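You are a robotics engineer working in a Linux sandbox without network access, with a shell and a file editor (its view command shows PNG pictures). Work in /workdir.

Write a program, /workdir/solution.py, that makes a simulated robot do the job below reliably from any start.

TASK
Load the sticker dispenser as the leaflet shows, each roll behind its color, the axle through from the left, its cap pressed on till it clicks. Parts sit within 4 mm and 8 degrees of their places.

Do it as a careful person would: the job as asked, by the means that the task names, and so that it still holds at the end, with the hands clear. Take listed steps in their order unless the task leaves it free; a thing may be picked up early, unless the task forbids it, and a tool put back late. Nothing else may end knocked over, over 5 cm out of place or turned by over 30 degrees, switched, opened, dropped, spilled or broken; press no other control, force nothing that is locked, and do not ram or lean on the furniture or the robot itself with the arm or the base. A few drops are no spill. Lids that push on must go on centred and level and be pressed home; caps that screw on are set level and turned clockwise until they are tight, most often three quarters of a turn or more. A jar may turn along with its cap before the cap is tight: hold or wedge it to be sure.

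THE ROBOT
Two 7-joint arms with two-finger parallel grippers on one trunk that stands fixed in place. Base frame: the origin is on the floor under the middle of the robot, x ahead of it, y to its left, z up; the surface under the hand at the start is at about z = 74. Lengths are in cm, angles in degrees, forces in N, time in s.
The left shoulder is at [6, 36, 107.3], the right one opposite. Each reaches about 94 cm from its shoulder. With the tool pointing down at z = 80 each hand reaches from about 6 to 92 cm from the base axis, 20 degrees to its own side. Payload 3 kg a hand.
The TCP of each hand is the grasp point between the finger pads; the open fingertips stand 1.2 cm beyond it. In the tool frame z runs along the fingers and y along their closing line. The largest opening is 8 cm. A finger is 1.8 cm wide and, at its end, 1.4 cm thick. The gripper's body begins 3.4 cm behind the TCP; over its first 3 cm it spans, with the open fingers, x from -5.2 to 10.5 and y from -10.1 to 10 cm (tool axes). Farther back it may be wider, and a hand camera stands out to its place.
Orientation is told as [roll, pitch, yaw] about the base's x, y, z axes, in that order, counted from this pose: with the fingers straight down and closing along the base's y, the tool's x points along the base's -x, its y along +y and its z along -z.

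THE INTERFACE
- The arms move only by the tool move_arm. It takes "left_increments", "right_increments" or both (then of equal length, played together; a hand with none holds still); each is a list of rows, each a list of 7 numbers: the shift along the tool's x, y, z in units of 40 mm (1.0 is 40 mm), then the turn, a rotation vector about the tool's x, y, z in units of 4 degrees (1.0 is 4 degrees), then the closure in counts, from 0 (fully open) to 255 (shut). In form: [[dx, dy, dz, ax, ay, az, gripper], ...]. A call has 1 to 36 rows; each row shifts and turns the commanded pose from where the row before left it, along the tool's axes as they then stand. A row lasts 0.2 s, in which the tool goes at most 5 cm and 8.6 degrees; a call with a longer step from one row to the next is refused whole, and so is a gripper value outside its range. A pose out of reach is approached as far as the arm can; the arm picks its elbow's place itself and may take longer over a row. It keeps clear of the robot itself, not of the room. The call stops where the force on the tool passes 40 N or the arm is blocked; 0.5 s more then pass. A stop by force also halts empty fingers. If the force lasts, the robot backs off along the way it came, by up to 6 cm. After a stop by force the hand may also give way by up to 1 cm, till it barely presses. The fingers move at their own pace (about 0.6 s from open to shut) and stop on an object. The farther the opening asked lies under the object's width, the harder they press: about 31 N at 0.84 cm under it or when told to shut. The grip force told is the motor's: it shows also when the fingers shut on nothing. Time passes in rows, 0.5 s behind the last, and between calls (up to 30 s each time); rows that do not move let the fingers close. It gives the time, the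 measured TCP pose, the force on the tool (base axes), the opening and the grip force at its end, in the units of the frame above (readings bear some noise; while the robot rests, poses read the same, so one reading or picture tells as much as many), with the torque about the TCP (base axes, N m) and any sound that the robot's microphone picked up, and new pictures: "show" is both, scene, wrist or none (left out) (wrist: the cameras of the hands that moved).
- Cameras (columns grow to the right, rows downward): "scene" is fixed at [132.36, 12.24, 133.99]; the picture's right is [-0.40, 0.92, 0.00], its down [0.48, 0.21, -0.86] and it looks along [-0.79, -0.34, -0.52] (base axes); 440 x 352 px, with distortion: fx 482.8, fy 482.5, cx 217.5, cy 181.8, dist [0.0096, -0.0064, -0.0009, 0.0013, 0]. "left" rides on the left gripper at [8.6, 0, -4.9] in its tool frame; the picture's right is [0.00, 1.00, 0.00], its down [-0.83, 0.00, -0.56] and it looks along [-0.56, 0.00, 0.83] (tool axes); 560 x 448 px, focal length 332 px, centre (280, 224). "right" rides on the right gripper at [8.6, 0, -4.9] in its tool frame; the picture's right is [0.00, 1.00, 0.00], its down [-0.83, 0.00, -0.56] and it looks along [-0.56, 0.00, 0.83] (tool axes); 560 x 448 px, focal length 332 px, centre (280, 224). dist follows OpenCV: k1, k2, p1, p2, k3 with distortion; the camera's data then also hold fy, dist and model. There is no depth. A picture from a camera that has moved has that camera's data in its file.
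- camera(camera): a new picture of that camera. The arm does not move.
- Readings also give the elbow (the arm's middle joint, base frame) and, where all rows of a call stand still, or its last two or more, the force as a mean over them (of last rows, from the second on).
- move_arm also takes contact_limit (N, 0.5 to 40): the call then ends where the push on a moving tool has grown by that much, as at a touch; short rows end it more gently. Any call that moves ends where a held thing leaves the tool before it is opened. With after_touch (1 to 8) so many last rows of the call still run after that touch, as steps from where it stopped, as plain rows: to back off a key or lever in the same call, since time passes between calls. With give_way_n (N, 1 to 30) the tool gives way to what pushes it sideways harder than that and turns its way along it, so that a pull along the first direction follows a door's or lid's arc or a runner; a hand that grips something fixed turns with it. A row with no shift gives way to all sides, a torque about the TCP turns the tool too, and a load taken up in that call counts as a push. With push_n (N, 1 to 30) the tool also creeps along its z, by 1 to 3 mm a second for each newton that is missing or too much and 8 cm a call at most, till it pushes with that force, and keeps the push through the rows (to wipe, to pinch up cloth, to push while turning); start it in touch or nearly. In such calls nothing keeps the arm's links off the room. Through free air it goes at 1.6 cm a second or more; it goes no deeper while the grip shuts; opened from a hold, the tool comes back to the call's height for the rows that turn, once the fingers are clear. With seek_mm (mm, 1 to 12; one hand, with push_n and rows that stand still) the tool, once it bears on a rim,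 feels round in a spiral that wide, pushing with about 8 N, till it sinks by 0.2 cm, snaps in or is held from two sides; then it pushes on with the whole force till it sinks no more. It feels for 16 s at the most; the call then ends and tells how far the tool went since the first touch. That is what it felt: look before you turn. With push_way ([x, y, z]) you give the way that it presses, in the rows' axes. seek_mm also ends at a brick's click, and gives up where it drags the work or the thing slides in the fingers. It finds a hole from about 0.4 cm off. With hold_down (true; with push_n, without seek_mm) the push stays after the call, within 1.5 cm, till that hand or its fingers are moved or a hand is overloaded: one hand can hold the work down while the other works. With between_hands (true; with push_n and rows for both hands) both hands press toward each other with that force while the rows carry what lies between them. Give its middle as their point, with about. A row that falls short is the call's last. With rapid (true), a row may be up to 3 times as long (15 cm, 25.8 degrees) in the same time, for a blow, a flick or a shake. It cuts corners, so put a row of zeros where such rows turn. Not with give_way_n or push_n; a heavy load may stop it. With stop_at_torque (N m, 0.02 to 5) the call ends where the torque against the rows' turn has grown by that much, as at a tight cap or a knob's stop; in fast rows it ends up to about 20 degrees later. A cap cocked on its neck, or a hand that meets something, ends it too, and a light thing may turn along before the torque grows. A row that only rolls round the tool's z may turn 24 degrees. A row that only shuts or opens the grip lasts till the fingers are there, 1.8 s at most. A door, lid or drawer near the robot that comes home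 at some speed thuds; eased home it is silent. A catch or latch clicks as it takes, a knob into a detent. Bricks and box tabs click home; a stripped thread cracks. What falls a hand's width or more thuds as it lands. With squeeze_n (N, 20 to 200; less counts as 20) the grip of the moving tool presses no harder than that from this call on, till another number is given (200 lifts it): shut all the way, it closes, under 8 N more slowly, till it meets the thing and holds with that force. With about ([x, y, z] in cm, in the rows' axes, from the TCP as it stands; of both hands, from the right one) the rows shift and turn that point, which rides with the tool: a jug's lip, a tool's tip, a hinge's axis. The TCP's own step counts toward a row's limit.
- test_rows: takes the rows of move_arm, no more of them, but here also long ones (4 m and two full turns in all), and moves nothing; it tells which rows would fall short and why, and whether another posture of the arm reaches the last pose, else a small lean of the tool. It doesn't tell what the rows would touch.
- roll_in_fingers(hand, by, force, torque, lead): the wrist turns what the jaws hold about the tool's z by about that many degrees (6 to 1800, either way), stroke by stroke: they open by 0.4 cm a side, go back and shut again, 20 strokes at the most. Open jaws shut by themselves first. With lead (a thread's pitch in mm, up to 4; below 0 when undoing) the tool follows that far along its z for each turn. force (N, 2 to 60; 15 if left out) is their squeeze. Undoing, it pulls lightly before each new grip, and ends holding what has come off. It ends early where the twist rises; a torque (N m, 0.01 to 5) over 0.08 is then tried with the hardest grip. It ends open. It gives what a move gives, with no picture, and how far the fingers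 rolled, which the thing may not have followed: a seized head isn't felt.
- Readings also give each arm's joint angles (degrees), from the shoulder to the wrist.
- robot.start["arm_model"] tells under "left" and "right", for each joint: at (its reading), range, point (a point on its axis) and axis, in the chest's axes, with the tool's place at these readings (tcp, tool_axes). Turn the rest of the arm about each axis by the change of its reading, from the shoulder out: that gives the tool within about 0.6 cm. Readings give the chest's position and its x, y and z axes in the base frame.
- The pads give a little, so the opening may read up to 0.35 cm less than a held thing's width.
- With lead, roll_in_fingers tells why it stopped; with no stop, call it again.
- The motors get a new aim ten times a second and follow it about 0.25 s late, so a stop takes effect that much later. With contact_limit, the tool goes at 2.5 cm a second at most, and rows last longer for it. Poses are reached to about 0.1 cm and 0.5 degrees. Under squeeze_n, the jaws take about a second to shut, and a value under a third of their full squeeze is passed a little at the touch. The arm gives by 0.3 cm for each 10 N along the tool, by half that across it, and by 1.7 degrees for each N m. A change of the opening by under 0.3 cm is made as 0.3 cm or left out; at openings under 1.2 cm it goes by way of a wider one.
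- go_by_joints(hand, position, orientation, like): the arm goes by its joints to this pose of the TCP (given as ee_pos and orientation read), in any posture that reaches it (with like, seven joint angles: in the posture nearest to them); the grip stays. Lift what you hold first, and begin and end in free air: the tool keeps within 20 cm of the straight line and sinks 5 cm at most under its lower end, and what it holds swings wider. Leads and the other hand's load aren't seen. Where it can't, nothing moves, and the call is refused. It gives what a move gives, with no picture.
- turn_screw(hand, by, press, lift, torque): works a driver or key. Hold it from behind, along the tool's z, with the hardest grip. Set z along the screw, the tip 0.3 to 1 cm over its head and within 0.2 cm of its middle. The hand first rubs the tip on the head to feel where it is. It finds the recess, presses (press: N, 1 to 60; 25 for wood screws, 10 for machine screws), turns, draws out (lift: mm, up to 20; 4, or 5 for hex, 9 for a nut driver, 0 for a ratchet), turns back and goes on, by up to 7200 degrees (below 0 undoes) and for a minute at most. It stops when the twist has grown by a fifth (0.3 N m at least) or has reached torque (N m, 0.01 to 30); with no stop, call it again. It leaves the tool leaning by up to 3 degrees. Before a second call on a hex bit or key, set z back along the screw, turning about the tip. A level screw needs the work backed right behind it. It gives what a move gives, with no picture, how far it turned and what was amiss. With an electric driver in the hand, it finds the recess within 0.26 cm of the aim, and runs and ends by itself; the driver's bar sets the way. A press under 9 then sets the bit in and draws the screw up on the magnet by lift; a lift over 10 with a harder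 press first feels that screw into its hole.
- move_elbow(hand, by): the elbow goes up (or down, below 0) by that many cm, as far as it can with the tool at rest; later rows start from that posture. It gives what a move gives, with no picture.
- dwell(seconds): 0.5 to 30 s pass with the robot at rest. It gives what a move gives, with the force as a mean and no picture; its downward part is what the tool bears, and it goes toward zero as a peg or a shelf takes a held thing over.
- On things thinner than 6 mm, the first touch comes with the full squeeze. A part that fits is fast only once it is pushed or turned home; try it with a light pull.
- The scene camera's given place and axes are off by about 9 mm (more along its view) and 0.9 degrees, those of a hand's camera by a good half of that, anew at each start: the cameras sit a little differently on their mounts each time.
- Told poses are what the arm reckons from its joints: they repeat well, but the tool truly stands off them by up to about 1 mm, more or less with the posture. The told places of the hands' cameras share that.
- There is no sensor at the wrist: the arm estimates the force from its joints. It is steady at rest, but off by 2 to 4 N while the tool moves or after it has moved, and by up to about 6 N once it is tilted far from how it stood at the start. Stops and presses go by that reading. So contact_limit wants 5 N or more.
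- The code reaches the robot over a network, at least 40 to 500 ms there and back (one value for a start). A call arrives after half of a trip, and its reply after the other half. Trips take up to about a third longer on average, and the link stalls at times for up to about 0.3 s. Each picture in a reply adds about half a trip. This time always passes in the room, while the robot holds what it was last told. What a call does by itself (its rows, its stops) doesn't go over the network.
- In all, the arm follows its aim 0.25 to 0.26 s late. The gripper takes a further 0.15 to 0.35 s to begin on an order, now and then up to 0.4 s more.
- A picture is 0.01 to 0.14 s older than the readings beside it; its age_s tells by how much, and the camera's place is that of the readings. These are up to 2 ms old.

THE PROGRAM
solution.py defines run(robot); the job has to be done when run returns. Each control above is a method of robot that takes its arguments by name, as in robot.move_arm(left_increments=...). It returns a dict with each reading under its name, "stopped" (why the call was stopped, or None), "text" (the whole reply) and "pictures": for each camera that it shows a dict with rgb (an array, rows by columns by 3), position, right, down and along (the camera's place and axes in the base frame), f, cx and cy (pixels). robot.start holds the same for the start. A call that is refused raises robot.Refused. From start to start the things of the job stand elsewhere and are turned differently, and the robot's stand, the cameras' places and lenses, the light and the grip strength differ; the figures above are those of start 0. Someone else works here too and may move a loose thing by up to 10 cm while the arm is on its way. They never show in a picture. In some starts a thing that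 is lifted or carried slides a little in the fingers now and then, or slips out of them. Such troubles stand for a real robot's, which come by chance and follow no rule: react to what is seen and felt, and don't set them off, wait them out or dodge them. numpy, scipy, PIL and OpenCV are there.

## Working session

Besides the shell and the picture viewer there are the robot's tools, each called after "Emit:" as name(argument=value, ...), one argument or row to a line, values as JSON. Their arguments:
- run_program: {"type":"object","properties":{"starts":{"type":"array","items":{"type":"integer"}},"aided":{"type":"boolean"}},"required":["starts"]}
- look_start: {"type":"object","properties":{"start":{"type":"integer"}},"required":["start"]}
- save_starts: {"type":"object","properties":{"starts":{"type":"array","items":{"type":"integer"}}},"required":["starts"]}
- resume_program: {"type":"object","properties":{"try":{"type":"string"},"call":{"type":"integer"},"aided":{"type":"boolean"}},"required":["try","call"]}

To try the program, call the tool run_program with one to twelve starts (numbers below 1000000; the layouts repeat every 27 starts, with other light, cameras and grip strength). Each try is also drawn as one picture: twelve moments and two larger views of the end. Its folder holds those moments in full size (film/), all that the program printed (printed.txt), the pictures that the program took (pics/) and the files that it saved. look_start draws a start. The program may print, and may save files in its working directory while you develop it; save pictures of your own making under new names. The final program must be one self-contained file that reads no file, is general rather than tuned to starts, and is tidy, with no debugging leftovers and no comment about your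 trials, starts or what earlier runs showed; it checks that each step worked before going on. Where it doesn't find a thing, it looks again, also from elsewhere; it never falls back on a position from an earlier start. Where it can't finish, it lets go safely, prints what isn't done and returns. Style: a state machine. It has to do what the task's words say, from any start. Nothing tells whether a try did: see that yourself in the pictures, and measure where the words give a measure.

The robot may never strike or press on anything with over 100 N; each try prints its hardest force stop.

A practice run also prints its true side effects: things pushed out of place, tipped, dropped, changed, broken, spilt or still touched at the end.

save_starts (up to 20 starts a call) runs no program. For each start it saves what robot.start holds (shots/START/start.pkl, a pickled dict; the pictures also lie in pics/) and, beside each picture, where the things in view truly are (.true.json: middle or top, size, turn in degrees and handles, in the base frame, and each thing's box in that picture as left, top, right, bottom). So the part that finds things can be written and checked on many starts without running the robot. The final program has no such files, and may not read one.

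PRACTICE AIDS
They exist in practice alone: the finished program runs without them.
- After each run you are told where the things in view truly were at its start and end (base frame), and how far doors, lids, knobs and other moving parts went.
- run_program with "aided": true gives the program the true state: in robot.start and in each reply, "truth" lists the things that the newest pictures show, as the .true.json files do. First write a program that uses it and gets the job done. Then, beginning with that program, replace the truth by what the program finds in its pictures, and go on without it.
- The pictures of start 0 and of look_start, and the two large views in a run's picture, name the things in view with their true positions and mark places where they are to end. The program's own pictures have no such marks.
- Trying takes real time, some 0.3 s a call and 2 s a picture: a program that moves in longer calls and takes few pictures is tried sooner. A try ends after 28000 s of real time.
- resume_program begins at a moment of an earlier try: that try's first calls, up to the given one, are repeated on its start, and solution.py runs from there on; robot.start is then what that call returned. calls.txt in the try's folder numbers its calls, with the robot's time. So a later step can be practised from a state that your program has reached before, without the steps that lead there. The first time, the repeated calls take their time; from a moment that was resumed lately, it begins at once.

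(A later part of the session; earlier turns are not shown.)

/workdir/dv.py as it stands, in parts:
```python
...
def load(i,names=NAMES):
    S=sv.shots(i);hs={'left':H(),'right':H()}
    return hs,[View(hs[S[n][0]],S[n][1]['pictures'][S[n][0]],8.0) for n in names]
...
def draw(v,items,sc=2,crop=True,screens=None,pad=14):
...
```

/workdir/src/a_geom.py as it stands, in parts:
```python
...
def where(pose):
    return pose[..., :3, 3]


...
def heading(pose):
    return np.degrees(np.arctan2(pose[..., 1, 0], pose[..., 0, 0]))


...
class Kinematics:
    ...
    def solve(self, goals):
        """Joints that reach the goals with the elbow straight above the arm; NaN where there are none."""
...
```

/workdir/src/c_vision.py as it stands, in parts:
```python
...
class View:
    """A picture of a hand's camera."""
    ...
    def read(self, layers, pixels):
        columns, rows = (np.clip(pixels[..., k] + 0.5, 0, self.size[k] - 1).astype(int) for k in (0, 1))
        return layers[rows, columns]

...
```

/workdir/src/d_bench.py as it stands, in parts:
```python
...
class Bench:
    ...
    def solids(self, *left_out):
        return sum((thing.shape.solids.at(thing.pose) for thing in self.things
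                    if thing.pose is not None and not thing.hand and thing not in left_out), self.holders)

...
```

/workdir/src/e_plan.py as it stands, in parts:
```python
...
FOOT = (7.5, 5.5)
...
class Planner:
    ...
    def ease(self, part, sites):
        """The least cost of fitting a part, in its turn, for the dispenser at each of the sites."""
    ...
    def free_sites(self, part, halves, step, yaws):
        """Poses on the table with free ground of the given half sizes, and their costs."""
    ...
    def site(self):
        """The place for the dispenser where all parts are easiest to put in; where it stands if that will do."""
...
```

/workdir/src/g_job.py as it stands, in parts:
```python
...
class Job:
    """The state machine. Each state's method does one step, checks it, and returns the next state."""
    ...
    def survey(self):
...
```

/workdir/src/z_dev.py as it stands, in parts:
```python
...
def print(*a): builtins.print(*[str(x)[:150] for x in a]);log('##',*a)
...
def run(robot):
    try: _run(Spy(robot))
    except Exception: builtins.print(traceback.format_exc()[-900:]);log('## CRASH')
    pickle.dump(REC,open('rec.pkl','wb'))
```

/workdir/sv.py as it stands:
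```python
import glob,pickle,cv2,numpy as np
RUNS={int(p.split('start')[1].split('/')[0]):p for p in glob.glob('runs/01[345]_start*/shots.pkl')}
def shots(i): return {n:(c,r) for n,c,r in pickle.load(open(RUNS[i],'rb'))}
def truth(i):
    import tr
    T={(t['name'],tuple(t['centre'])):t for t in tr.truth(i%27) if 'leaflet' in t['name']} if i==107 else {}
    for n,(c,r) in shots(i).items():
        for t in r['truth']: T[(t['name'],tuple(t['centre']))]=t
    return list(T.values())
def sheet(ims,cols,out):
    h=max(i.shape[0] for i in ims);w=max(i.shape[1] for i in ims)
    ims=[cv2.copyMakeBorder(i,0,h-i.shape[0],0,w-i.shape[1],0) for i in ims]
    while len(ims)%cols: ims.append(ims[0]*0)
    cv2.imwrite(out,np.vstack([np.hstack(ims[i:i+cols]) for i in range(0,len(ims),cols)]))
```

```bash
cd /workdir; cat src/c_vision.py; free -m
```

```text
MOUNT = shift(8.6, 0, -4.9) @ turn(Y, -34.26) @ turn(Z, 90)
# Colours as log(red / green), log(blue / green) and log(green), counted from the table's: middle and spread.
TINTS = {"table": ((0, 0, 0), (0.03, 0.05, 0.4)), "black": ((-0.07, 0.17, -1.4), (0.08, 0.12, 0.55)),
         "blue": ((-0.21, 0.38, -0.9), (0.08, 0.12, 0.45)), "pale": ((-0.08, 0.17, 0.1), (0.06, 0.07, 0.5)),
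         "metal": ((-0.07, 0.16, -0.1), (0.06, 0.09, 0.5)),
         "grey": ((-0.02, 0.08, -0.3), (0.05, 0.08, 0.25)), "green": ((-0.7, -0.45, -0.5), (0.35, 0.35, 1)),
         "red": ((0.8, 0.1, -0.9), (0.4, 0.25, 1)), "yellow": ((0.03, -1.0, 0), (0.12, 0.45, 1)),
         "dark": ((0, 0.1, -1.5), (0.3, 0.3, 0.6))}
DIRECTIONS = 8


def pad_shape(gap):
    """The two fingers at an opening, with the edges of their dark pads that the hand's camera sees."""
    shape = Shape(0.12)
    for side in (1, -1):
        for a, b in (((0.6, 0.25, 1.027), (0.6, 0.8, 1.027)), ((0.9, 0.892, -0.55), (0.9, 0.869, 0.8)),
                     ((0.85, 0.768, -0.728), (-0.65, 0.761, -0.728)), ((-0.72, 0.25, -0.758), (-0.72, 0.7, -0.758))):
            shape.line(*((np.array([a, b]) + [0, gap / 2, 0]) * [1, side, 1]))
        shape.patch("dark", (0.7, -0.5), side * (gap / 2 + np.array([0.1, 0.6])), (-0.55, 0.75))
    return shape


def finger_blocks(gap):
    return sum((block(span(0.9), (side * gap / 2, side * (gap / 2 + 1.37)), (-0.75, 1.15))
                + block(span(1.0), (side * (gap / 2 + 0.8), side * (gap / 2 + 2.5)), (-3.6, -0.9))
                for side in (-1, 1)), Solids())


class Body:
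    """A pose to be fitted: on the table, or riding with a hand's tool. It strays from home by about slack."""

    def __init__(self, shape, pose, slack, hand=None):
        self.shape, self.pose, self.home, self.slack, self.hand = shape, pose, pose, slack, hand
        self.support = 0.0

    def placed(self, view, poses=None):
        poses = self.pose if poses is None else poses
        return view.tool @ poses if self.hand else poses

    def strayed(self):
        return np.r_[where(self.pose) - where(self.home), rotvec(self.pose @ inverse(self.home))]

    def slope(self, view, points, pull):
        """How the edge points move across their edges in the picture as this pose shifts and turns."""
        axes = view.tool[:3, :3] if self.hand else AXES
        return np.c_[pull @ axes, np.cross(points - where(self.placed(view)), pull) @ axes]

    def nudge(self, change):
        self.pose = twist(where(self.pose) + change[:3], change[3:]) @ attitude(self.pose)


class View:
    """A picture of a hand's camera."""

    def __init__(self, hand, picture, gap):
        told = shift(*picture["position"])
        told[:3, :3] = Rotation.from_matrix(np.c_[picture["right"], picture["down"], picture["along"]]).as_matrix()
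        self.hand, self.tool, self.gap = hand, told @ inverse(MOUNT), gap
        self.focal, self.centre = picture["f"], np.array([picture["cx"], picture["cy"]]) - 0.5
        self.rgb = picture["rgb"].astype(np.float32) / 255
        self.size = np.array(self.rgb.shape[1::-1])
        self.whole = np.pad(np.ones(self.size[::-1] - 12, np.uint8), 6)
        root = np.sqrt(self.rgb + 0.01)
        light = root @ np.float32([0.3, 0.55, 0.15])
        channels = np.dstack([light, 0.7 * (root[..., 0] - root[..., 1]), 0.7 * (light - root[..., 2])])
        self.image = cv2.GaussianBlur(channels, (0, 0), 0.6)
        logs = np.log(cv2.blur(self.rgb, (3, 3)) + 0.02)
        self.colours = np.dstack([logs[..., 0] - logs[..., 1], logs[..., 2] - logs[..., 1], logs[..., 1]])
        self.glare = (logs.max(-1) > 0) & (logs.min(-1) > -0.5)

    @property
    def camera(self):
        return self.hand.mount.placed(self)

    def project(self, points):
        x, y, z = coordinates(inverse(self.camera), points)
        scale = self.focal / np.maximum(z, 1e-3)
        return np.stack([x * scale + self.centre[0], y * scale + self.centre[1]], -1)

    def past_fingers(self):
        mask = self.whole.copy()
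        fingers = finger_blocks(self.gap).at(self.tool)
        for corners in carry(fingers.poses, grid(*[span(1)] * 3) * (fingers.halves[:, None] + 0.05)):
            cv2.fillConvexPoly(mask, cv2.convexHull(self.project(corners).astype(np.int32)), 0)
        return mask

    def shows(self, pixels, shape=None):
        """Which pixels lie inside the picture and, unless the shape is the pads', clear of the fingers."""
        return self.read(self.whole if shape is PADS else self.past_fingers, pixels) > 0

    def read(self, layers, pixels):
        columns, rows = (np.clip(pixels[..., k] + 0.5, 0, self.size[k] - 1).astype(int) for k in (0, 1))
        return layers[rows, columns]

    def tinted(self, tint):
        """How well each pixel goes with a colour, from 0 to 1. Where there is glare, it may look washed out."""
        if " or " in tint:
            return np.maximum(*map(self.tinted, tint.split(" or ")))
        middle, spread = np.array(TINTS[tint])
        off = cv2.transform(self.colours, np.c_[np.diag(1 / spread), -(self.hand.table_colour + middle) / spread])
        off[self.glare] -= np.clip(off[self.glare], (-0.1, 0, 0) / spread, (0, 0.15, 0) / spread)
        return np.exp(cv2.transform(off ** 2, np.full((1, 3), -0.5)))

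    def lines(self):
        """For each pixel and direction, how plainly an edge across that direction runs nearby."""
        dx, dy = (cv2.Sobel(self.image, -1, *order, scale=1 / 8) for order in ((1, 0), (0, 1)))
        power = (dx ** 2 + dy ** 2).sum(-1) + 1e-9
        layers = []
        for angle in np.arange(DIRECTIONS, dtype=np.float32) * np.pi / DIRECTIONS:
            share = ((dx * np.cos(angle) + dy * np.sin(angle)) ** 2).sum(-1) / power
            layer = cv2.blur(share ** 8 * power / (power + 0.012 ** 2), (3, 3))
            layers.append(cv2.GaussianBlur(cv2.dilate(layer, np.ones((3, 3))), (0, 0), 1.5))
        return np.dstack(layers) - 0.7 * np.mean(layers, 0)[..., None]

    def discount(self, known, level):
        """Lets the lines count for little where known solids hide the table at its level."""
        pixels = grid(*(np.arange(2, size, 4) for size in self.size[::-1]))[:, ::-1]
        rays, eye = np.insert((pixels - self.centre) / self.focal, 2, 1, 1) @ self.camera[:3, :3].T, where(self.camera)
        ground = eye + rays * (level - eye[2]) / np.minimum(rays[:, 2:], -0.1)
        bare = cv2.erode(np.float32(~known.hide(ground, eye)).reshape(self.size[::-1] // 4), np.ones((3, 3)))
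        self.lines = self.lines * (0.3 + 0.7 * cv2.resize(bare, self.size))[..., None]

    def edges(self, shape, poses, screens, every=1):
        """A shape's edge points, their pixels, the directions across the edges, and which are in sight."""
        eye = where(inverse(poses) @ self.camera)
        local, tangents = (part[..., ::every, :] for part in shape.edges(eye))
        points = carry(poses, local)
        pixels = self.project(points)
        along = self.project(carry(poses, local + 0.01 * tangents)) - pixels
        middle = points.reshape(-1, 3).mean(0)
        screens = screens.around(middle, where(self.camera), np.linalg.norm(points - middle, axis=-1).max())
        seen = self.shows(pixels, shape) & ~shape.solids.hide(local, eye) & ~screens.hide(points, where(self.camera))
        return points, pixels, unit(along[..., ::-1] * [1, -1]), seen

    def nearest_edges(self, pixels, normals, reach):
        """How far along each normal the picture has an edge, and how plain that edge is (0 to 1)."""
        steps = np.arange(-reach - 1, reach + 1.01, 0.5)
        profile = 0
        for aside in (-1.5, -0.5, 0.5, 1.5):
            at = (pixels + aside * normals[:, ::-1] * [1, -1])[:, None] + steps[:, None] * normals[:, None]
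            profile += cv2.remap(self.image, at.astype(np.float32), None, cv2.INTER_CUBIC,
                                 borderMode=cv2.BORDER_REPLICATE) / 4
        slope, steps = np.linalg.norm(profile[:, 2:] - profile[:, :-2], axis=2), steps[2:-2]
        before, here, after = slope[:, :-2], slope[:, 1:-1], slope[:, 2:]
        merit = ((here > before) & (here >= after) & (here > 0.008)) * np.sqrt(np.minimum(here, 0.1))
        merit = merit * np.exp(-0.5 * (steps / (0.6 * reach)) ** 2)
        best = np.arange(len(merit)), merit.argmax(1)
        offsets = steps[best[1]] + (before - after)[best] / (4 * np.minimum((before - 2 * here + after)[best], -1e-9))
        found = merit[best] > 0
        return np.where(found, offsets, 0), found * np.minimum(here[best] / 0.04, 1)


def fit(sightings, free, reaches=(6, 4, 3, 2, 2, 1.5)):
    """Moves the free bodies till the edges of each sighting (view, body, screens) lie on those in its picture."""
    for body in free:
        body.support = 0.0
    for reach in reaches:
        slopes, offsets, weights, owners = [], [], [], []
        for view, body, screens in sightings:
            points, pixels, normals, seen = view.edges(body.shape, body.placed(view), screens)
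            if seen.sum() < 4:
                continue
            points, pixels, normals = points[seen], pixels[seen], normals[seen]
            offset, weight = view.nearest_edges(pixels, normals, reach)
            pull = np.stack([((view.project(points + 1e-4 * axis) - pixels) * normals).sum(1) / 1e-4
                             for axis in AXES], 1)
            slopes.append(np.hstack([((other is body) - (other is view.hand.mount)) * other.slope(view, points, pull)
                                     for other in free]))
            offsets.append(offset)
            weights.append(weight)
            owners += [body] * len(offset)
        if not slopes:
            return
        slope, offset, weight = map(np.concatenate, (slopes, offsets, weights))
        firmness = np.concatenate([np.r_[body.slack[:3], np.radians(body.slack[3:])] for body in free]) ** -2
        strayed = np.concatenate([body.strayed() for body in free])
        miss = offset
        for _ in range(5):
            trust = weight / (1 + (miss / (0.3 * reach)) ** 2)
            change = np.linalg.solve(slope.T * trust @ slope + np.diag(firmness),
                                     slope.T @ (trust * offset) - firmness * strayed)
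            miss = offset - slope @ change
        for body, part in zip(free, change.reshape(-1, 6)):
            body.nudge(part)
    for body in set(owners):
        own = np.array([owner is body for owner in owners])
        hits = np.minimum(2 * weight, 1) * np.exp(-(1.5 * miss / reach) ** 2)
        body.support = hits[own].sum() / (own.sum() + 0.15 * len(body.shape.points))


def colour_marks(body, poses, views, screens=Solids()):
    """For each pose, how well the pictures show the body's colours where they should be."""
    marks, back = [], inverse(poses)
    eyes = [where(back @ (view.hand.mount.pose if body.hand else view.camera)) for view in views]
    for tint, spots in body.shape.patches:
        if tint == "table" and body.hand:
            continue
        total, count, points = 0.1 * len(spots), 0.3 * len(spots), carry(poses, spots)
        for view, eye in zip(views, eyes):
            placed = carry(view.tool, points) if body.hand else points
            pixels = view.project(placed)
            shown = view.shows(pixels, body.shape) & ~screens.hide(placed, where(view.camera))
            shown &= ~body.shape.cover.hide(np.broadcast_to(spots, points.shape), eye)
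            total = total + (view.read(view.tinted(tint), pixels) * shown).sum(-1)
            count = count + shown.sum(-1)
        marks.append(np.log(total / count))
    return np.exp(np.mean(marks, 0))


def edge_marks(body, poses, views, blur=0):
    """For each pose, how well the pictures show the body's edges where they should be, give or take blur pixels."""
    total, count = 0, 0
    for view in views:
        lines = cv2.GaussianBlur(view.lines, (0, 0), blur) * np.hypot(1, blur / 3) if blur else view.lines
        _, pixels, normals, seen = view.edges(body.shape, body.placed(view, poses), Solids(),
                                              1 + len(body.shape.points) // (25 if blur else 150))
        direction = np.rint(np.arctan2(normals[..., 1], normals[..., 0]) / np.pi * DIRECTIONS).astype(int)
        marks = np.take_along_axis(view.read(lines, pixels), direction[..., None] % DIRECTIONS, -1)[..., 0]
        total, count = total + (marks * seen).sum(-1), count + seen.sum(-1)
    return total / (count + 0.15 * seen.shape[-1])


def ranked(body, poses, views, blur=0):
    """The likeliest of many poses, the best first."""
    colour = colour_marks(body, poses, views)
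    likely = np.argsort(-colour)[:800]
    return poses[likely[np.argsort(-edge_marks(body, poses[likely], views, blur) - 0.5 * colour[likely])]]


def best_of(body, poses, views, screens, tries=3, reaches=(6, 4, 3, 2, 2, 1.5)):
    """Gives the body the best of the first few unlike poses, fitted to the edges. Returns a mark from 0 to 1."""
    results = []
    while len(poses) and len(results) < tries:
        body.pose = body.home = poses[0]
        fit([(view, body, screens) for view in views], [body], reaches)
        results.append((body.support * np.sqrt(colour_marks(body, body.pose, views, screens)), body.pose, body.home))
        spots = carry(poses, np.vstack([spots for _, spots in body.shape.patches]))
        unlike = np.linalg.norm(spots[:, :, None] - spots[0], axis=-1).min(-1).max(-1)
        poses = poses[unlike > 0.3 + body.shape.radius / 8]
    mark, body.pose, body.home = max(results, key=FIRST)
    return mark


def resting_poses(shape, rest, spots, views, screens, step):
    """Poses worth a closer look for a shape that rests on the table at one of the spots."""
    places = spots + where(rest)
    total, count = 0, 0.3
    for view in views:
        pixels = view.project(places)
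        seen = view.shows(pixels) & ~screens.hide(places, where(view.camera))
        total = total + seen * view.read(cv2.dilate(view.tinted(shape.patches[0][0]), np.ones((7, 7))), pixels)
        count = count + seen
    marks = total / count * (screens.distance(places) > 0.8)
    likely = np.argsort(-marks)[:np.clip((marks > 0.6 * marks.max()).sum(), 1, 1500)]
    count = int(2 * np.pi * shape.radius / step)
    return (shift(*spots[likely].T)[:, None] @ turn(Z, np.arange(count) * 360 / count) @ rest).reshape(-1, 4, 4)


def tumbled_poses(body, spots, views, obstacles):
    """Poses worth a closer look for a body that leans anyhow over one of the spots: random ones, shaken to fit."""
    dice, points = np.random.default_rng(0), body.shape.outline
    points = points[::len(points) // 14]

    def marks(poses, blur):
        room = obstacles.distance(carry(poses, points)).min(-1)
        result, able = np.full(len(poses), -1.0), abs(room) < 0.6 + blur / 10
        result[able] = edge_marks(body, poses[able], views, blur) + 0.25 * colour_marks(body, poses[able], views)
        return result

    count = 60000
    poses = twist(dice.choice(spots, count) + np.outer(dice.uniform(0, 11, count), Z),
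                  Rotation.from_quat(dice.normal(size=(count, 4))).as_rotvec())
    best = marks(poses, 9)
    for kept, blur in ((600, 7), (300, 5), (150, 4), (100, 3), (80, 2), (60, 1.5), (60, 1)):
        shakes = dice.normal(size=(2, kept * 30, 3)) * blur / 9 * np.tile(np.linspace(0, 1, 30), kept)[:, None] ** 0.5
        poses = np.repeat(poses[np.argsort(-best)[:kept]], 30, 0) @ twist(shakes[0], shakes[1] / body.shape.radius)
        best = marks(poses, blur).reshape(kept, 30)
        poses, best = poses[30 * np.arange(kept) + best.argmax(1)], best.max(1)
    return poses[np.argsort(-best)]


def bores_shown(shape, pose, views, screens):
    """How plainly the pictures show a shape's dark holes; below 0 where they show that there are none."""
    total = 0
    for view, (mouth, *spots) in itertools.product(views, shape.bores):
        points, facing = carry(pose, np.vstack(spots)), -unit(where(inverse(pose @ mouth) @ view.camera))[0]
        pixels = view.project(points)
        if facing > 0.3 and (view.shows(pixels) & ~screens.hide(points, where(view.camera))).all():
            hole, face = map(np.median, np.split(view.read(view.colours, pixels)[:, 2], [len(spots[0])]))
            total += face - hole - 0.3
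    return total


PADS = pad_shape(8)
               total        used        free      shared  buff/cache   available
Mem:            3984         360        3260          13         601        3624
Swap:              0           0           0
```

```bash
cd /workdir; cat dv.py; cat mock.py; cat t11.py t11.sh; ls runs/040_start443/pics; cat runs/040_start443/pics/008_right.json; ls runs/040_start443/film
```

```text
import sv,pickle,cv2,time
from sv import sheet
for f in ('a_geom','b_shapes','c_vision','d_bench','e_plan'): exec(open(f'src/{f}.py').read())
np.set_printoptions(suppress=True,precision=2,linewidth=200)
class H:
    def __init__(s): s.mount=Body(None,MOUNT,[.5]*3+[.5]*3,s); s.table_colour=None;s.load=None
NAMES=['right0','right1','right2','left0','left1','left2']
def load(i,names=NAMES):
    S=sv.shots(i);hs={'left':H(),'right':H()}
    return hs,[View(hs[S[n][0]],S[n][1]['pictures'][S[n][0]],8.0) for n in names]
def tposes(i):
    T=sv.truth(i);g=lambda w:[t for t in T if w in t['name']];o={}
    P=lambda t,yaw:shift(*t['centre'])@turn(Z,yaw)
    t=g('frame')[0];o['frame']=shift(0,0,-3)@P(t,t['yaw'])
    for k,t in enumerate(sorted(g('plate'),key=lambda t:t['centre'][0]+t['centre'][1])): o[f'plate{k}']=P(t,t['yaw'])
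    u=g('plate')[0]['yaw']
    for c in ('green','yellow','red'): o[c]=P(g(c)[0],u)
    o['axle']=P(g('dispenser axle')[0],u)
    o['cap']=P(g('cap')[0],0)@ALONG_Z
    t=g('bar')[0];o['bar']=P(t,t['yaw'])
    t=(g('leaflet')+[dict(centre=[104.,3.,0],yaw=-92,foot_top_z=[74.])])[0];o['leaflet']=shift(*t['centre'][:2],t['foot_top_z'][0])@turn(Z,t['yaw'])@shift(0,-9.65,0)
    return o
def draw(v,items,sc=2,crop=True,screens=None,pad=14):
    im=(255*v.rgb[...,::-1]**.7).astype(np.uint8);pts=[]
    for shape,pose,scr in items:
        _,px,nr,seen=v.edges(shape,pose,scr)
        if seen.sum()<1: continue
        off,w=v.nearest_edges(px[seen],nr[seen],2);pts+=list(zip(px[seen],off,w))
    if not pts: return np.zeros((10,10,3),np.uint8)
    a=np.array([p[0] for p in pts]);lo=np.maximum(a.min(0)-pad,0).astype(int) if crop else np.zeros(2,int);hi=(a.max(0)+pad).astype(int) if crop else v.size
    im=cv2.resize(im[lo[1]:hi[1],lo[0]:hi[0]],None,fx=sc,fy=sc,interpolation=cv2.INTER_CUBIC)
    for q,of,w in pts: cv2.circle(im,tuple(np.round(((q-lo+.5)*sc-.5)*16).astype(int).tolist()),18,(0,255,0) if w>0 and abs(of)<.7 else (0,0,255),-1,cv2.LINE_AA,4)
    return im[::-1,::-1].copy()
def dims(build,p0,obs,reaches,fixed=(),sig=.05):
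    """obs: (view,pose,screens)"""
    p=dict(p0);keys=[k for k in p if k not in fixed]
    for reach in reaches:
        sh=build(p);ds=[build({**p,k:p[k]+1e-5}) for k in keys];J=[];R=[];W=[]
        for v,pose,scr in obs:
            pts,px,nr,seen=v.edges(sh,pose,scr)
            if seen.sum()<4: continue
            off,w=v.nearest_edges(px[seen],nr[seen],reach);eye=where(inverse(pose)@v.camera)
            J.append(np.stack([((v.project(carry(pose,d.edges(eye)[0]))[0]-px)*nr).sum(1)[seen]/1e-5 if len(d.edges(eye)[0])==len(px) else 0*off for d in ds],1));R.append(off);W.append(w)
        J,R,W=map(np.concatenate,(J,R,W));e=R
        for _ in range(5):
            w=W/(1+(e/(.3*reach))**2);x=np.linalg.solve(J.T*w@J+np.eye(len(keys))/sig**2,J.T@(w*R));e=R-J@x
        for k,d in zip(keys,x): p[k]+=d
    print('res %.2f'%np.median(abs(e[W>0])),{k:round(float(v),3) for k,v in p.items()})
    return p
SH={'frame':frame_shape(),'plate0':plate_shape("grey"),'plate1':plate_shape("grey"),'axle':axle_shape(),'cap':cap_shape(),'bar':bar_shape(),**{c:roll_shape(c) for c in BAYS}}
def everything(name='cal1.pkl'):
    cal=pickle.load(open(name,'rb'));D={}
    for i in cal:
        hs,V=load(i)
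        for h in hs: hs[h].mount.pose=cal[i][0][h]
        D[i]=(hs,V,cal[i][1])
    return D
def others(P,n,v): return sum((SH[m].solids.at(P[m]) for m in SH if m!=n),v.fingers)
import pickle,sys,time,os,builtins,traceback
for f in ('a_geom','b_shapes','c_vision','d_bench','e_plan','f_hand','g_job'): exec(compile(open(f'src/{f}.py').read(),f'src/{f}.py','exec'))
np.set_printoptions(suppress=True,precision=1,linewidth=200)
KEY=['frame','leaflet','green','yellow','red','plate0','plate1','axle','cap','bar']
class Mock:
    class Refused(Exception): pass
    def __init__(s,i):
        s.start=pickle.load(open(f'shots/{i%27}/start.pkl','rb'));s.k={h:Kinematics(s.start,h) for h in('left','right')}
        s.j={h:np.array(s.start[h+'_joint angles']) for h in s.k};s.gap={h:8 for h in s.k};s.held={};s.n=0;s.minarm=99;s.hits=[]
    def pose(s,h): return s.k[h].forward(s.j[h])[0]
    def reply(s,text='',stopped=None,heard=None):
        r=dict(text=text,stopped=stopped,heard=heard);s.n+=1
        for h in s.k:
            P=s.pose(h);r.update({h+'_ee_pos':where(P),h+'_orientation':Rotation.from_matrix((P@FINGERS_DOWN)[:3,:3]).as_euler('xyz',degrees=True),h+'_joint angles':s.j[h],h+'_finger_gap':s.gap[h],h+'_wrist_force':[0,0,0]})
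        return r
    def dwell(s,seconds): return s.reply()
    def hand(s,h): return next(x for x in s.job.hands if x.side==h)
    def check(s,h,path):
        job=s.job;H=s.hand(h);O=job.planner.other(H);B=job.bench
        m,r=arm_balls(H,path,s.gap[h]);mo,ro=arm_balls(O,s.j[O.side],s.gap[O.side])
        d=(np.linalg.norm(m[:,r>5,None]-mo[ro>5],axis=-1)-r[r>5,None]-ro[ro>5]).min()
        if d<s.minarm: s.minarm,s.minwhere=d,s.state
        sol=sum((t.shape.solids.at(p) for t,p in s.true.items() if t not in [v[0] for v in s.held.values()] and not getattr(t,'seated',0) and not (s.state in('grasp','insert','thread','press','release','back_up','drag','put_back','recover') and t is not B.leaflet and (t is B.frame or not job.choice or t is job.choice.part))),B.bounds+TRUNK)
        c=clearance(sol,m,r).min()
        if c<-0.5: s.hits.append('%s:%s%.1f'%(s.state,h[0],c))
    def go_by_joints(s,hand,position,orientation,like):
        s.check(hand,np.linspace(s.j[hand],like,12));s.j[hand]=np.array(like);return s.reply()
    def move_arm(s,**a):
        text='';stop=None;job=s.job;heard=None
        for h,k in s.k.items():
            rows=a.get(h+'_increments')
            if not rows: continue
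            P0=P=s.pose(h);path=[s.j[h]]
            for r in rows:
                P=P@twist(np.array(r[:3])*4,np.radians(r[3:6])*4)
                if 'contact_limit' in a and P[2,3]<P0[2,3] and P[2,3]-fingertips(np.degrees(np.arccos(-P[2,2]*.9999)))<job.bench.level-.05: stop='as was asked';break
                j=s.j[h]
                for _ in range(12):
                    j,miss=k.step(j,P,np.where(np.arange(7)==2,.6,1));j=np.clip(j,k.low+1,k.high-1)
                    if miss<.01: break
                if miss>.2: text='out of reach';break
                s.j[h]=j;path.append(j)
            s.check(h,np.array(path[::3]+path[-1:]))
            if 'push_n' in a or s.state=='drag' and s.gap[h]==0 and job.bench.frame in job.lost:
                p=next(iter(job.lost));s.true[p]=P@inverse(P0)@s.true[p]
            o=8*(1-rows[-1][6]/255);c=job.choice
            if h in s.held:
                p,w,hold=s.held[h]
                if o>w:
                    del s.held[h];s.gap[h]=o;s.true[p]=s.pose(h)@hold
                    if s.state=='release': s.true[p]=c.site@shift(*s.rng.normal(size=2)*.15*(not job.assembling()))@c.placing.seat
            elif o==0 and s.state in('grasp','thread') and c.hand.side==h and s.gap[h]>0:
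                s.held[h]=(c.part,c.grasp.width,inverse(s.pose(h))@s.true[c.part]);s.gap[h]=c.grasp.width
            else: s.gap[h]=o
        return s.reply(text,stop,'click' if s.state=='press' else None)
class V:
    def __init__(s,h): s.hand=h
Hand.look=lambda h:V(h)
def trial(i,seed,event,verbose=False,stop=None):
    R=Mock(i);job=R.job=Job(R);B=job.bench;R.rng=rng=np.random.default_rng([i,seed]);out=R.out=[]
    m,P,tc,(lvl,ho,bo,dr,row)=pickle.load(open(f'v/cal_{i}.pkl','rb'));B.level=lvl
    B.holders,B.bounds,B.margins=(Solids(**d) for d in (ho,bo,dr))
    for k,t in zip(KEY,B.things): t.pose=t.home=P[k]
    R.true={t:t.pose for t in B.things}
    def track(t,v):
        for u in (B.plates if t in B.plates else [t]):
            for a in R.true[u]@t.likeness:
                if within(a,t.pose,1.2,10):
                    R.true[u]=R.true[t];t.pose=R.true[t]=a;return True
        return False
    def locate(t,v,l,sp): t.pose=R.true[t];return .6
    B.track,B.locate,B.is_mistaken,B.regauge,B.sits=track,locate,lambda *a:False,lambda *a:None,lambda *a:True
    def survey():
        for h in job.hands: R.j[h.side]=h.kinematics.solve(h.park);h.note(R.reply());h.aim=h.pose
        job.surveyed=True;return State.PLAN
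    job.survey=survey
    site=job.planner.site
    def cached():
        f='/tmp/site_%d.pkl'%i
        if B.frame.pose is not P['frame']: return site()
        if not os.path.exists(f): pickle.dump(site(),open(f,'wb'))
        return pickle.load(open(f,'rb'))
    job.planner.site=cached
    if stop: d=job.due;job.due=lambda:(lambda p:None if p and p.name==stop else p)(d())
    globals()['print']=lambda x:out.append(x.replace('Setback in ','!')[:44])
    def wrap(n,f):
        def g():
            R.state=n;event(R,n);r=f();c=job.choice
            if n=='drag': out.append('DRAG')
            if n=='plan' and r is State.APPROACH and (verbose or c.part is B.frame or c.placing is not c.part.fitting): out.append('%s%s %s%d%s'%('' if c.placing is c.part.fitting else 'T',c.part.name[:5],c.hand.side[0],[g is c.grasp for g in c.placing.grasps].index(True),where(c.site)[:2].astype(int)))
            return r
        setattr(job,n,g)
    for st in State:
        if st is not State.END: wrap(st.name.lower(),getattr(job,st.name.lower()))
    try: job.run()
    except Exception: out.append('CRASH '+traceback.format_exc()[-600:])
    R.ok=job.due() is None and not R.held
    return R
def mover(name):
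    def event(R,state):
        job=R.job;B=job.bench
        if state=='approach' and job.choice.part.name==name and not hasattr(R,'moved'):
            p=job.choice.part
            for _ in range(500):
                a=R.rng.uniform(0,360);P=shift(*where(p.pose)+turn(Z,a)[:3,0]*R.rng.uniform(5,10))@turn(Z,R.rng.uniform(-20,20))@attitude(p.pose)
                pts=carry(P,p.shape.edges(X+Y)[0])
                if B.solids(p).distance(pts).min()>1 and B.margins.distance(pts*[1,1,0]).min()>1: break
            else: P=p.pose
            R.true[p]=R.moved=P;R.out.append('moved%s%d'%(where(P)[:2].astype(int),heading(P)))
    return event
if __name__=='__main__':
    name=sys.argv[1];seeds=eval(sys.argv[2])
    for i in map(int,sys.argv[3:]):
        for seed in seeds:
            t=time.time();R=trial(i,seed,mover(name),os.environ.get('V'),os.environ.get('STOP'))
            o=[x for x in R.out if not x.startswith(('The disp','Not in','!APPROACH: the '))]
            o=[k+('x%d'%n if n>1 else '') for k,n in ((k,len(list(g))) for k,g in itertools.groupby(o))]
            builtins.print(i,seed,'ok' if R.ok else 'FAIL','%.0fs'%(time.time()-t),'arm%.1f%s'%(R.minarm,R.minwhere[:3]),*R.hits[:3],'|'.join(o[:int(os.environ.get('N',8))]),flush=True)
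from dv import *
import sys
KEY=['frame','leaflet','green','yellow','red','plate0','plate1','axle','cap','bar']
def setup(i):
    m,P,tc,(lvl,ho,bo,dr,row)=pickle.load(open(f'v/cal_{i}.pkl','rb'));B=Bench();B.level=lvl;B.row=row
    B.holders,B.bounds,B.margins=(Solids(**d) for d in (ho,bo,dr))
    for k,t in zip(KEY,B.things): t.pose=P[k]
    st=sv.shots(i)['sleft'][1];hs=[]
    for side,y in (('left',30),('right',-28)):
        h=H();h.side=side;h.kinematics=Kinematics(st,side);h.park=h.pose=pointing(42,y,130);h.joints=h.kinematics.solve(h.pose);h.gap=8;hs.append(h)
    return B,Planner(B,hs)
if __name__=='__main__':
  for i in map(int,sys.argv[1:]):
    B,PL=setup(i);t0=time.time();s=PL.site();t1=time.time()-t0
    if s is None: print(i,'none');continue
    out=[]
    f0=B.frame.pose;t0=time.time()
    for p in B.in_order:
        if p is B.frame and (s==p.pose).all(): out.append('stay');continue
        cost=PL.ease(p,s[None])[0]
        if p is B.cap:
            c=PL.turning(p)
            if c is None: out.append('NOTURN');continue
            out.append('T'+c.hand.side[0]+str(where(c.site)[:2].astype(int)));p.pose=c.site@p.rests[1]
        c=PL.choose(p,p.fitting,s[None])
        if c is None: out.append('NONE');continue
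        out.append('%s%d:%.1f'%(c.hand.side[0],[g is c.grasp for g in p.fitting.grasps].index(True),cost))
        if p is B.frame: p.pose=s
        else: B.seat(p)
    print(i,'%.0f+%.0fs'%(t1,time.time()-t0),'%.1f'%PL.cost,where(f0)[:2].astype(int),round(heading(f0)),'->',where(s)[:2].astype(int),round(heading(s)),*out,flush=True)
export OMP_NUM_THREADS=1; (python t11.py $(seq 100 113) > /tmp/o1 2>&1 & python t11.py $(seq 114 126) > /tmp/o2 2>&1; wait; cat /tmp/o1 /tmp/o2 | sed 's/  */ /g' | cut -c1-${1:-150})
000_left.json
000_left.png
000_right.json
000_right.png
000_scene.json
000_scene.png
008_right.json
008_right.png
012_right.json
012_right.png
016_right.json
016_right.png
022_left.json
022_left.png
026_left.json
026_left.png
030_left.json
030_left.png
049_right.json
049_right.png
053_right.json
053_right.png
057_right.json
057_right.png
063_right.json
063_right.png
081_right.json
081_right.png
085_right.json
085_right.png
088_right.json
088_right.png
094_right.json
094_right.png
111_right.json
111_right.png
114_right.json
114_right.png
117_right.json
117_right.png
133_right.json
133_right.png
137_right.json
137_right.png
140_right.json
140_right.png
{"position": [43.94, -19.97, 116.96], "right": [0.0017, 0.9997, 0.0239], "down": [0.9975, -0.0033, 0.0709], "along": [0.071, 0.0238, -0.9972], "f": 332.4, "cx": 280.0, "cy": 224.0, "age_s": 0.107}00_0s.png
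01_11s.png
02_29s.png
03_59s.png
04_77s.png
05_90s.png
06_135s.png
07_154s.png
08_184s.png
09_226s.png
10_288s.png
11_312s.png
```

Emit:
save_starts(
  starts=[443],
)

```text
shots/443: start.pkl, pics/000_scene.true.json, pics/000_right.true.json, pics/000_left.true.json
```

```bash
cd /workdir; cat > rp.py <<'E'
"""Replays the survey of a run from its pics folder."""
import pickle,sys,time,os,json,glob,resource
for f in ('a_geom','b_shapes','c_vision','d_bench','e_plan','f_hand','g_job'): exec(compile(open(f'src/{f}.py').read(),f'src/{f}.py','exec'))
np.set_printoptions(suppress=True,precision=2,linewidth=200)
class R0:
    class Refused(Exception): pass
def mem(): return resource.getrusage(0).ru_maxrss//1024
def pics(d): return [p for p in sorted(glob.glob(d+'/pics/*.png')) if '/000_' not in p]
def view(job,p,gap=8.):
    h=next(h for h in job.hands if h.side in p.split('/')[-1])
    return View(h,dict(json.load(open(p[:-3]+'json')),rgb=cv2.imread(p)[...,::-1]),gap)
def replay(run):
    d='runs/'+run.replace('_','_start');i=int(run.split('_')[1]);r=R0()
    r.start=pickle.load(open(f'shots/{i if os.path.exists(f"shots/{i}") else i%27}/start.pkl','rb'))
    job=Job(r);job.dir=d
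    job.look_round=lambda:[view(job,p) for p in pics(d)[:6]]
    for h in job.hands: h.slide=lambda *a:None
    job.survey()
    for h in job.hands: h.pose=h.aim=h.park;h.joints=h.kinematics.solve(h.park)
    return job
E
cat > t53.py <<'E'
from rp import *
job=replay(sys.argv[1]);B=job.bench;PL=job.planner
print('mem',mem(),'level',B.level)
for t in B.things: print(t.name,where(t.pose),round(float(heading(t.pose)),1),round(t.mark,2))
print(where(B.margins.poses),B.margins.halves)
fs=PL.free_sites(B.frame,FOOT,2,15)[0];print(len(fs))
for p in B.in_order: e=PL.ease(p,fs);print(p.name,np.isfinite(e).sum(),e.min())
s=PL.site();print(s,PL.cost,'mem',mem())
E
python t53.py 040_443; python t11.py 119
```

```text
mem 440 level 74.0
frame [ 70.76 -18.79  74.  ] 4.0 0.45
leaflet [ 65.81 -29.26  73.84] 178.9 0.58
green roll [ 41.59 -13.03  77.7 ] -178.9 0.5
yellow roll [ 53.59 -12.72  77.7 ] 1.4 0.54
red roll [ 47.62 -12.92  77.7 ] 1.2 0.47
left plate [86.72 -4.03 78.3 ] 1.2 0.55
right plate [ 44.84 -38.64  78.3 ] 0.4 0.4
axle [69.46 -3.85 76.28] -178.4 0.54
cap [63.84  4.89 75.  ] 24.0 0.53
guide bar [43.58 -1.68 74.7 ] -176.5 0.68
[[ 64.07  59.32  36.8 ]
 [ 66.98 -76.24  36.8 ]
 [ -2.7  -22.78  36.8 ]
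 [151.28 -19.48  36.8 ]
 [ 65.53 -39.19  36.63]] [[150.   45.   37.8]
 [150.   43.   37.8]
 [ 39.5  90.   37.8]
 [ 64.5  90.   37.8]
 [ 22.   10.   37.8]]
34
frame 34 0.07102328465440576
left plate 0 inf
right plate 0 inf
green roll 12 0.004027941468717892
yellow roll 12 0.005737080602238859
red roll 13 0.004756126324562908
axle 0 inf
cap 2 0.6495838142036796
guide bar 20 0.18777777777772034
None 705.4013750385466 mem 440
119 13+3s 13.8 [ 70 -18] 4 -> [ 67 -16] -50 r0:0.0 r1:0.8 r3:1.4 l0:0.0 r1:0.0 r0:0.0 l3:4.6 Tl[60  6] r1:0.7 r0:0.1
```

```bash
cd /workdir; cat > t54.py <<'E'
from rp import *
import dv
job=replay(sys.argv[1]);B=job.bench
ims=[dv.draw(v,[(t.shape,t.pose,B.solids(t)) for t in B.plates+[B.frame]],sc=1,crop=False) for v in job.views]
dv.sheet(ims,3,'v/a.png')
E
python t54.py 040_443; cat src/b_shapes.py | sed -n 95,242p
```

```text
    def box(self, x, y, z, foot=True):
        self.solids += block(x, y, z)
        for level in z if foot else z[1:]:
            self.rectangle(x, y, level)
        for corner in itertools.product(x, y):
            self.line((*corner, z[0]), (*corner, z[1]))

    def rod(self, pose, x, radius, rims=14):
        self.solids += Solids(pose @ shift(np.mean(x)), (np.ptp(x) / 2, radius, radius), [True])
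        self.outlined.append((pose, np.linspace(*x, max(3, round(np.ptp(x) / self.step)) + 2)[1:-1], radius))
        for end in x if rims else ():
            self.ring(pose @ shift(end), radius, rims)

    def patch(self, tint, x, y, z, pose=shift()):
        self.patches.append((tint, carry(pose, grid(*map(np.atleast_1d, (x, y, z))))))

    def bore(self, mouth, face):
        """A dark hole that opens toward its mouth's -x, with points of the face beside it."""
        self.bores.append((mouth, circle(mouth, 0.2), face))

    def take_in(self, solids):
        self.solids += solids
        self.cover += solids

    @property
    def radius(self):
        return np.linalg.norm(self.points, axis=1).mean()

    @property
    def outline(self):
        return self.edges(X + Y)[0]

    def edges(self, eye):
        """Points and directions of the edges, with the outlines that the rods show to the eye."""
        lead = eye.shape[:-1] + (1, 1)
        points, tangents = [np.tile(self.points, lead)], [self.tangents]
        for pose, stations, radius in self.outlined:
            axis, ray = pose[:3, 0], eye - where(pose)
            ray = ray - (ray @ axis)[..., None] * axis
            lean = np.minimum(radius / np.linalg.norm(ray, axis=-1, keepdims=True), 1)
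            for side in (-1, 1):
                out = lean * unit(ray) + side * np.sqrt(1 - lean ** 2) * np.cross(axis, unit(ray))
                points.append(where(pose) + radius * out[..., None, :] + stations[:, None] * axis)
                tangents.append(np.tile(axis, (len(stations), 1)))
        return np.concatenate(points, -2), np.concatenate(tangents)


# The dispenser's axes: x along the axle from the left to the right, y to the back, z up from the table.
# Each part's own axes are those that it has when it is in its place.
AXLE_Y, AXLE_Z, WALL_X, SLOT_X, PIN_X, PIN_Y = 1.4, 4.4, 6.05, 2.017, 5.8, -3.42
BAYS = {"green": -4.04, "yellow": 0.0, "red": 4.04}


def frame_shape():
    shape = Shape()
    shape.box(span(7.5), span(5.5), (0, 1.18), foot=False)
    shape.patch("blue", (0, -4, 4), (1.4, -3, 4.6), 1.5)
    shape.patch("table", span(9), span(7), 0)
    for side in (-1, 1):
        shape.box((side * 5.545, side * WALL_X), span(3.51, 1.41), (1.18, 6))
        shape.ring(shift(side * 5.545, AXLE_Y, AXLE_Z), 0.6)
        shape.ring(shift(side * WALL_X, AXLE_Y, AXLE_Z), 0.7)
        shape.box(span(0.54, side * SLOT_X), span(3.85, 1.41), (1.18, 2.8), foot=False)
        shape.rectangle(span(0.374, side * SLOT_X), span(3.71, 1.41), 2.8)
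        post = shift(side * PIN_X, PIN_Y) @ ALONG_Z
        shape.rod(post, (1.18, 2.6), 0.59, rims=10)
        shape.rod(post, (2.6, 4.0), 0.28, rims=0)
        shape.ring(post @ shift(4.3), 0.18, 6)
        shape.solids += block(span(5.5), (AXLE_Y + side * 2.2, AXLE_Y + side * 2.43), (1.18, 2.4))
    for tint, x in BAYS.items():
        shape.rectangle(span(1.68, x), span(0.63, -4.714), 1.18)
        shape.patch(tint, span(1.35, x), span(0.3, -4.714), 1.18)
        for y in span(2.43, AXLE_Y):
            shape.line((x - 1.3, y, 2.58), (x + 1.3, y, 2.58))
    return shape


def plate_shape(tint):
    shape = Shape()
    shape.box(span(0.2), span(3.5), span(3.7))
    for x in span(0.2):
        shape.ring(shift(x, 0, -0.5), 0.72, 18)
    shape.patch(tint, 0, (0, -2.7, 2.7), (1.7, 2.8))
    shape.patch("pale", 0, (0, -1.5, 1.5, -3, 3), 3.65)
    return shape


def roll_shape(tint):
    shape = Shape()
    shape.rod(shift(), span(1.25), 2.8, rims=28)
    for x in span(1.25):
        shape.ring(shift(x), 1.25)
    shape.patch(tint, (0, -0.8, 0.8), (0, -1.5, 1.5), (0, -1.5, 1.5))
    return shape


def axle_shape():
    shape = Shape(0.7)
    shape.rod(shift(), (-7.58, -5.83), 1.1)
    shape.rod(shift(), (-5.83, 6.9), 0.5, rims=0)
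    shape.patch("metal", (-4, -2, 0, 2, 4, 6), 0, 0)
    shape.patch("black", (-6.7, -6.3, -7.1), span(0.5), 0)
    return shape


def cap_shape():
    shape = Shape(0.4)
    shape.rod(shift(), span(1.0), 1.1, rims=20)
    shape.bore(shift(-1), circle(shift(-1), 0.8))
    shape.patch("black", (0, -0.5, 0.5), span(0.5), span(0.5))
    shape.patch("table", 0, span(2), span(2))
    return shape


def bar_shape():
    shape = Shape()
    shape.box(span(6.6), span(0.7), span(0.7))
    for x, z in itertools.product(span(PIN_X), span(0.7)):
        mouth = shift(x, 0, z) @ turn(Y, 90 * np.sign(z))
        shape.ring(mouth, 0.39)
        shape.bore(mouth, grid(span(0.2, 0.82 * x), steps(0.3, 0.3), [z]))
    shape.patch("metal or grey", (0, -1.6, 1.6, -3.2, 3.2, -4.8, 4.8), 0, 0)
    shape.patch("table", (-7, 0, 7), span(2.2), 0)
    return shape


def leaflet_shape():
    """The leaflet, from the middle of its foot; it leans back toward +y."""
    shape, board = Shape(1.5), shift(0, 0, 0.45) @ turn(X, 60)
    for x in (-21, -10.1, 0, 10.1, 21):
        shape.line(*carry(board, np.array([(x, 1, 0), (x, 25, 0)])))
    for y in (0, 13.7, 30.1):
        shape.line(*carry(board, np.array([(-21, y, 0), (21, y, 0)])))
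    for x in (0, -19.5, 19.5):
        shape.patch("pale", span(0.5, x), (1.5, 12.5), 0, board)
    shape.patch("table", steps(18, 9), -1.5, 0)
    for x in span(24):
        shape.patch("table", x, (1, 3, 5), 0)
    shape.solids = block(span(21), (0, 30.1), (-0.5, 0)).at(board) + block(span(20), (9, 19), (0, 14))
    return shape


def table_edge_shape():
    shape = Shape(1.2)
    shape.line((-30, 0, 0), (30, 0, 0))
    shape.patch("table", steps(25, 5), 1, 0)
    return shape
```

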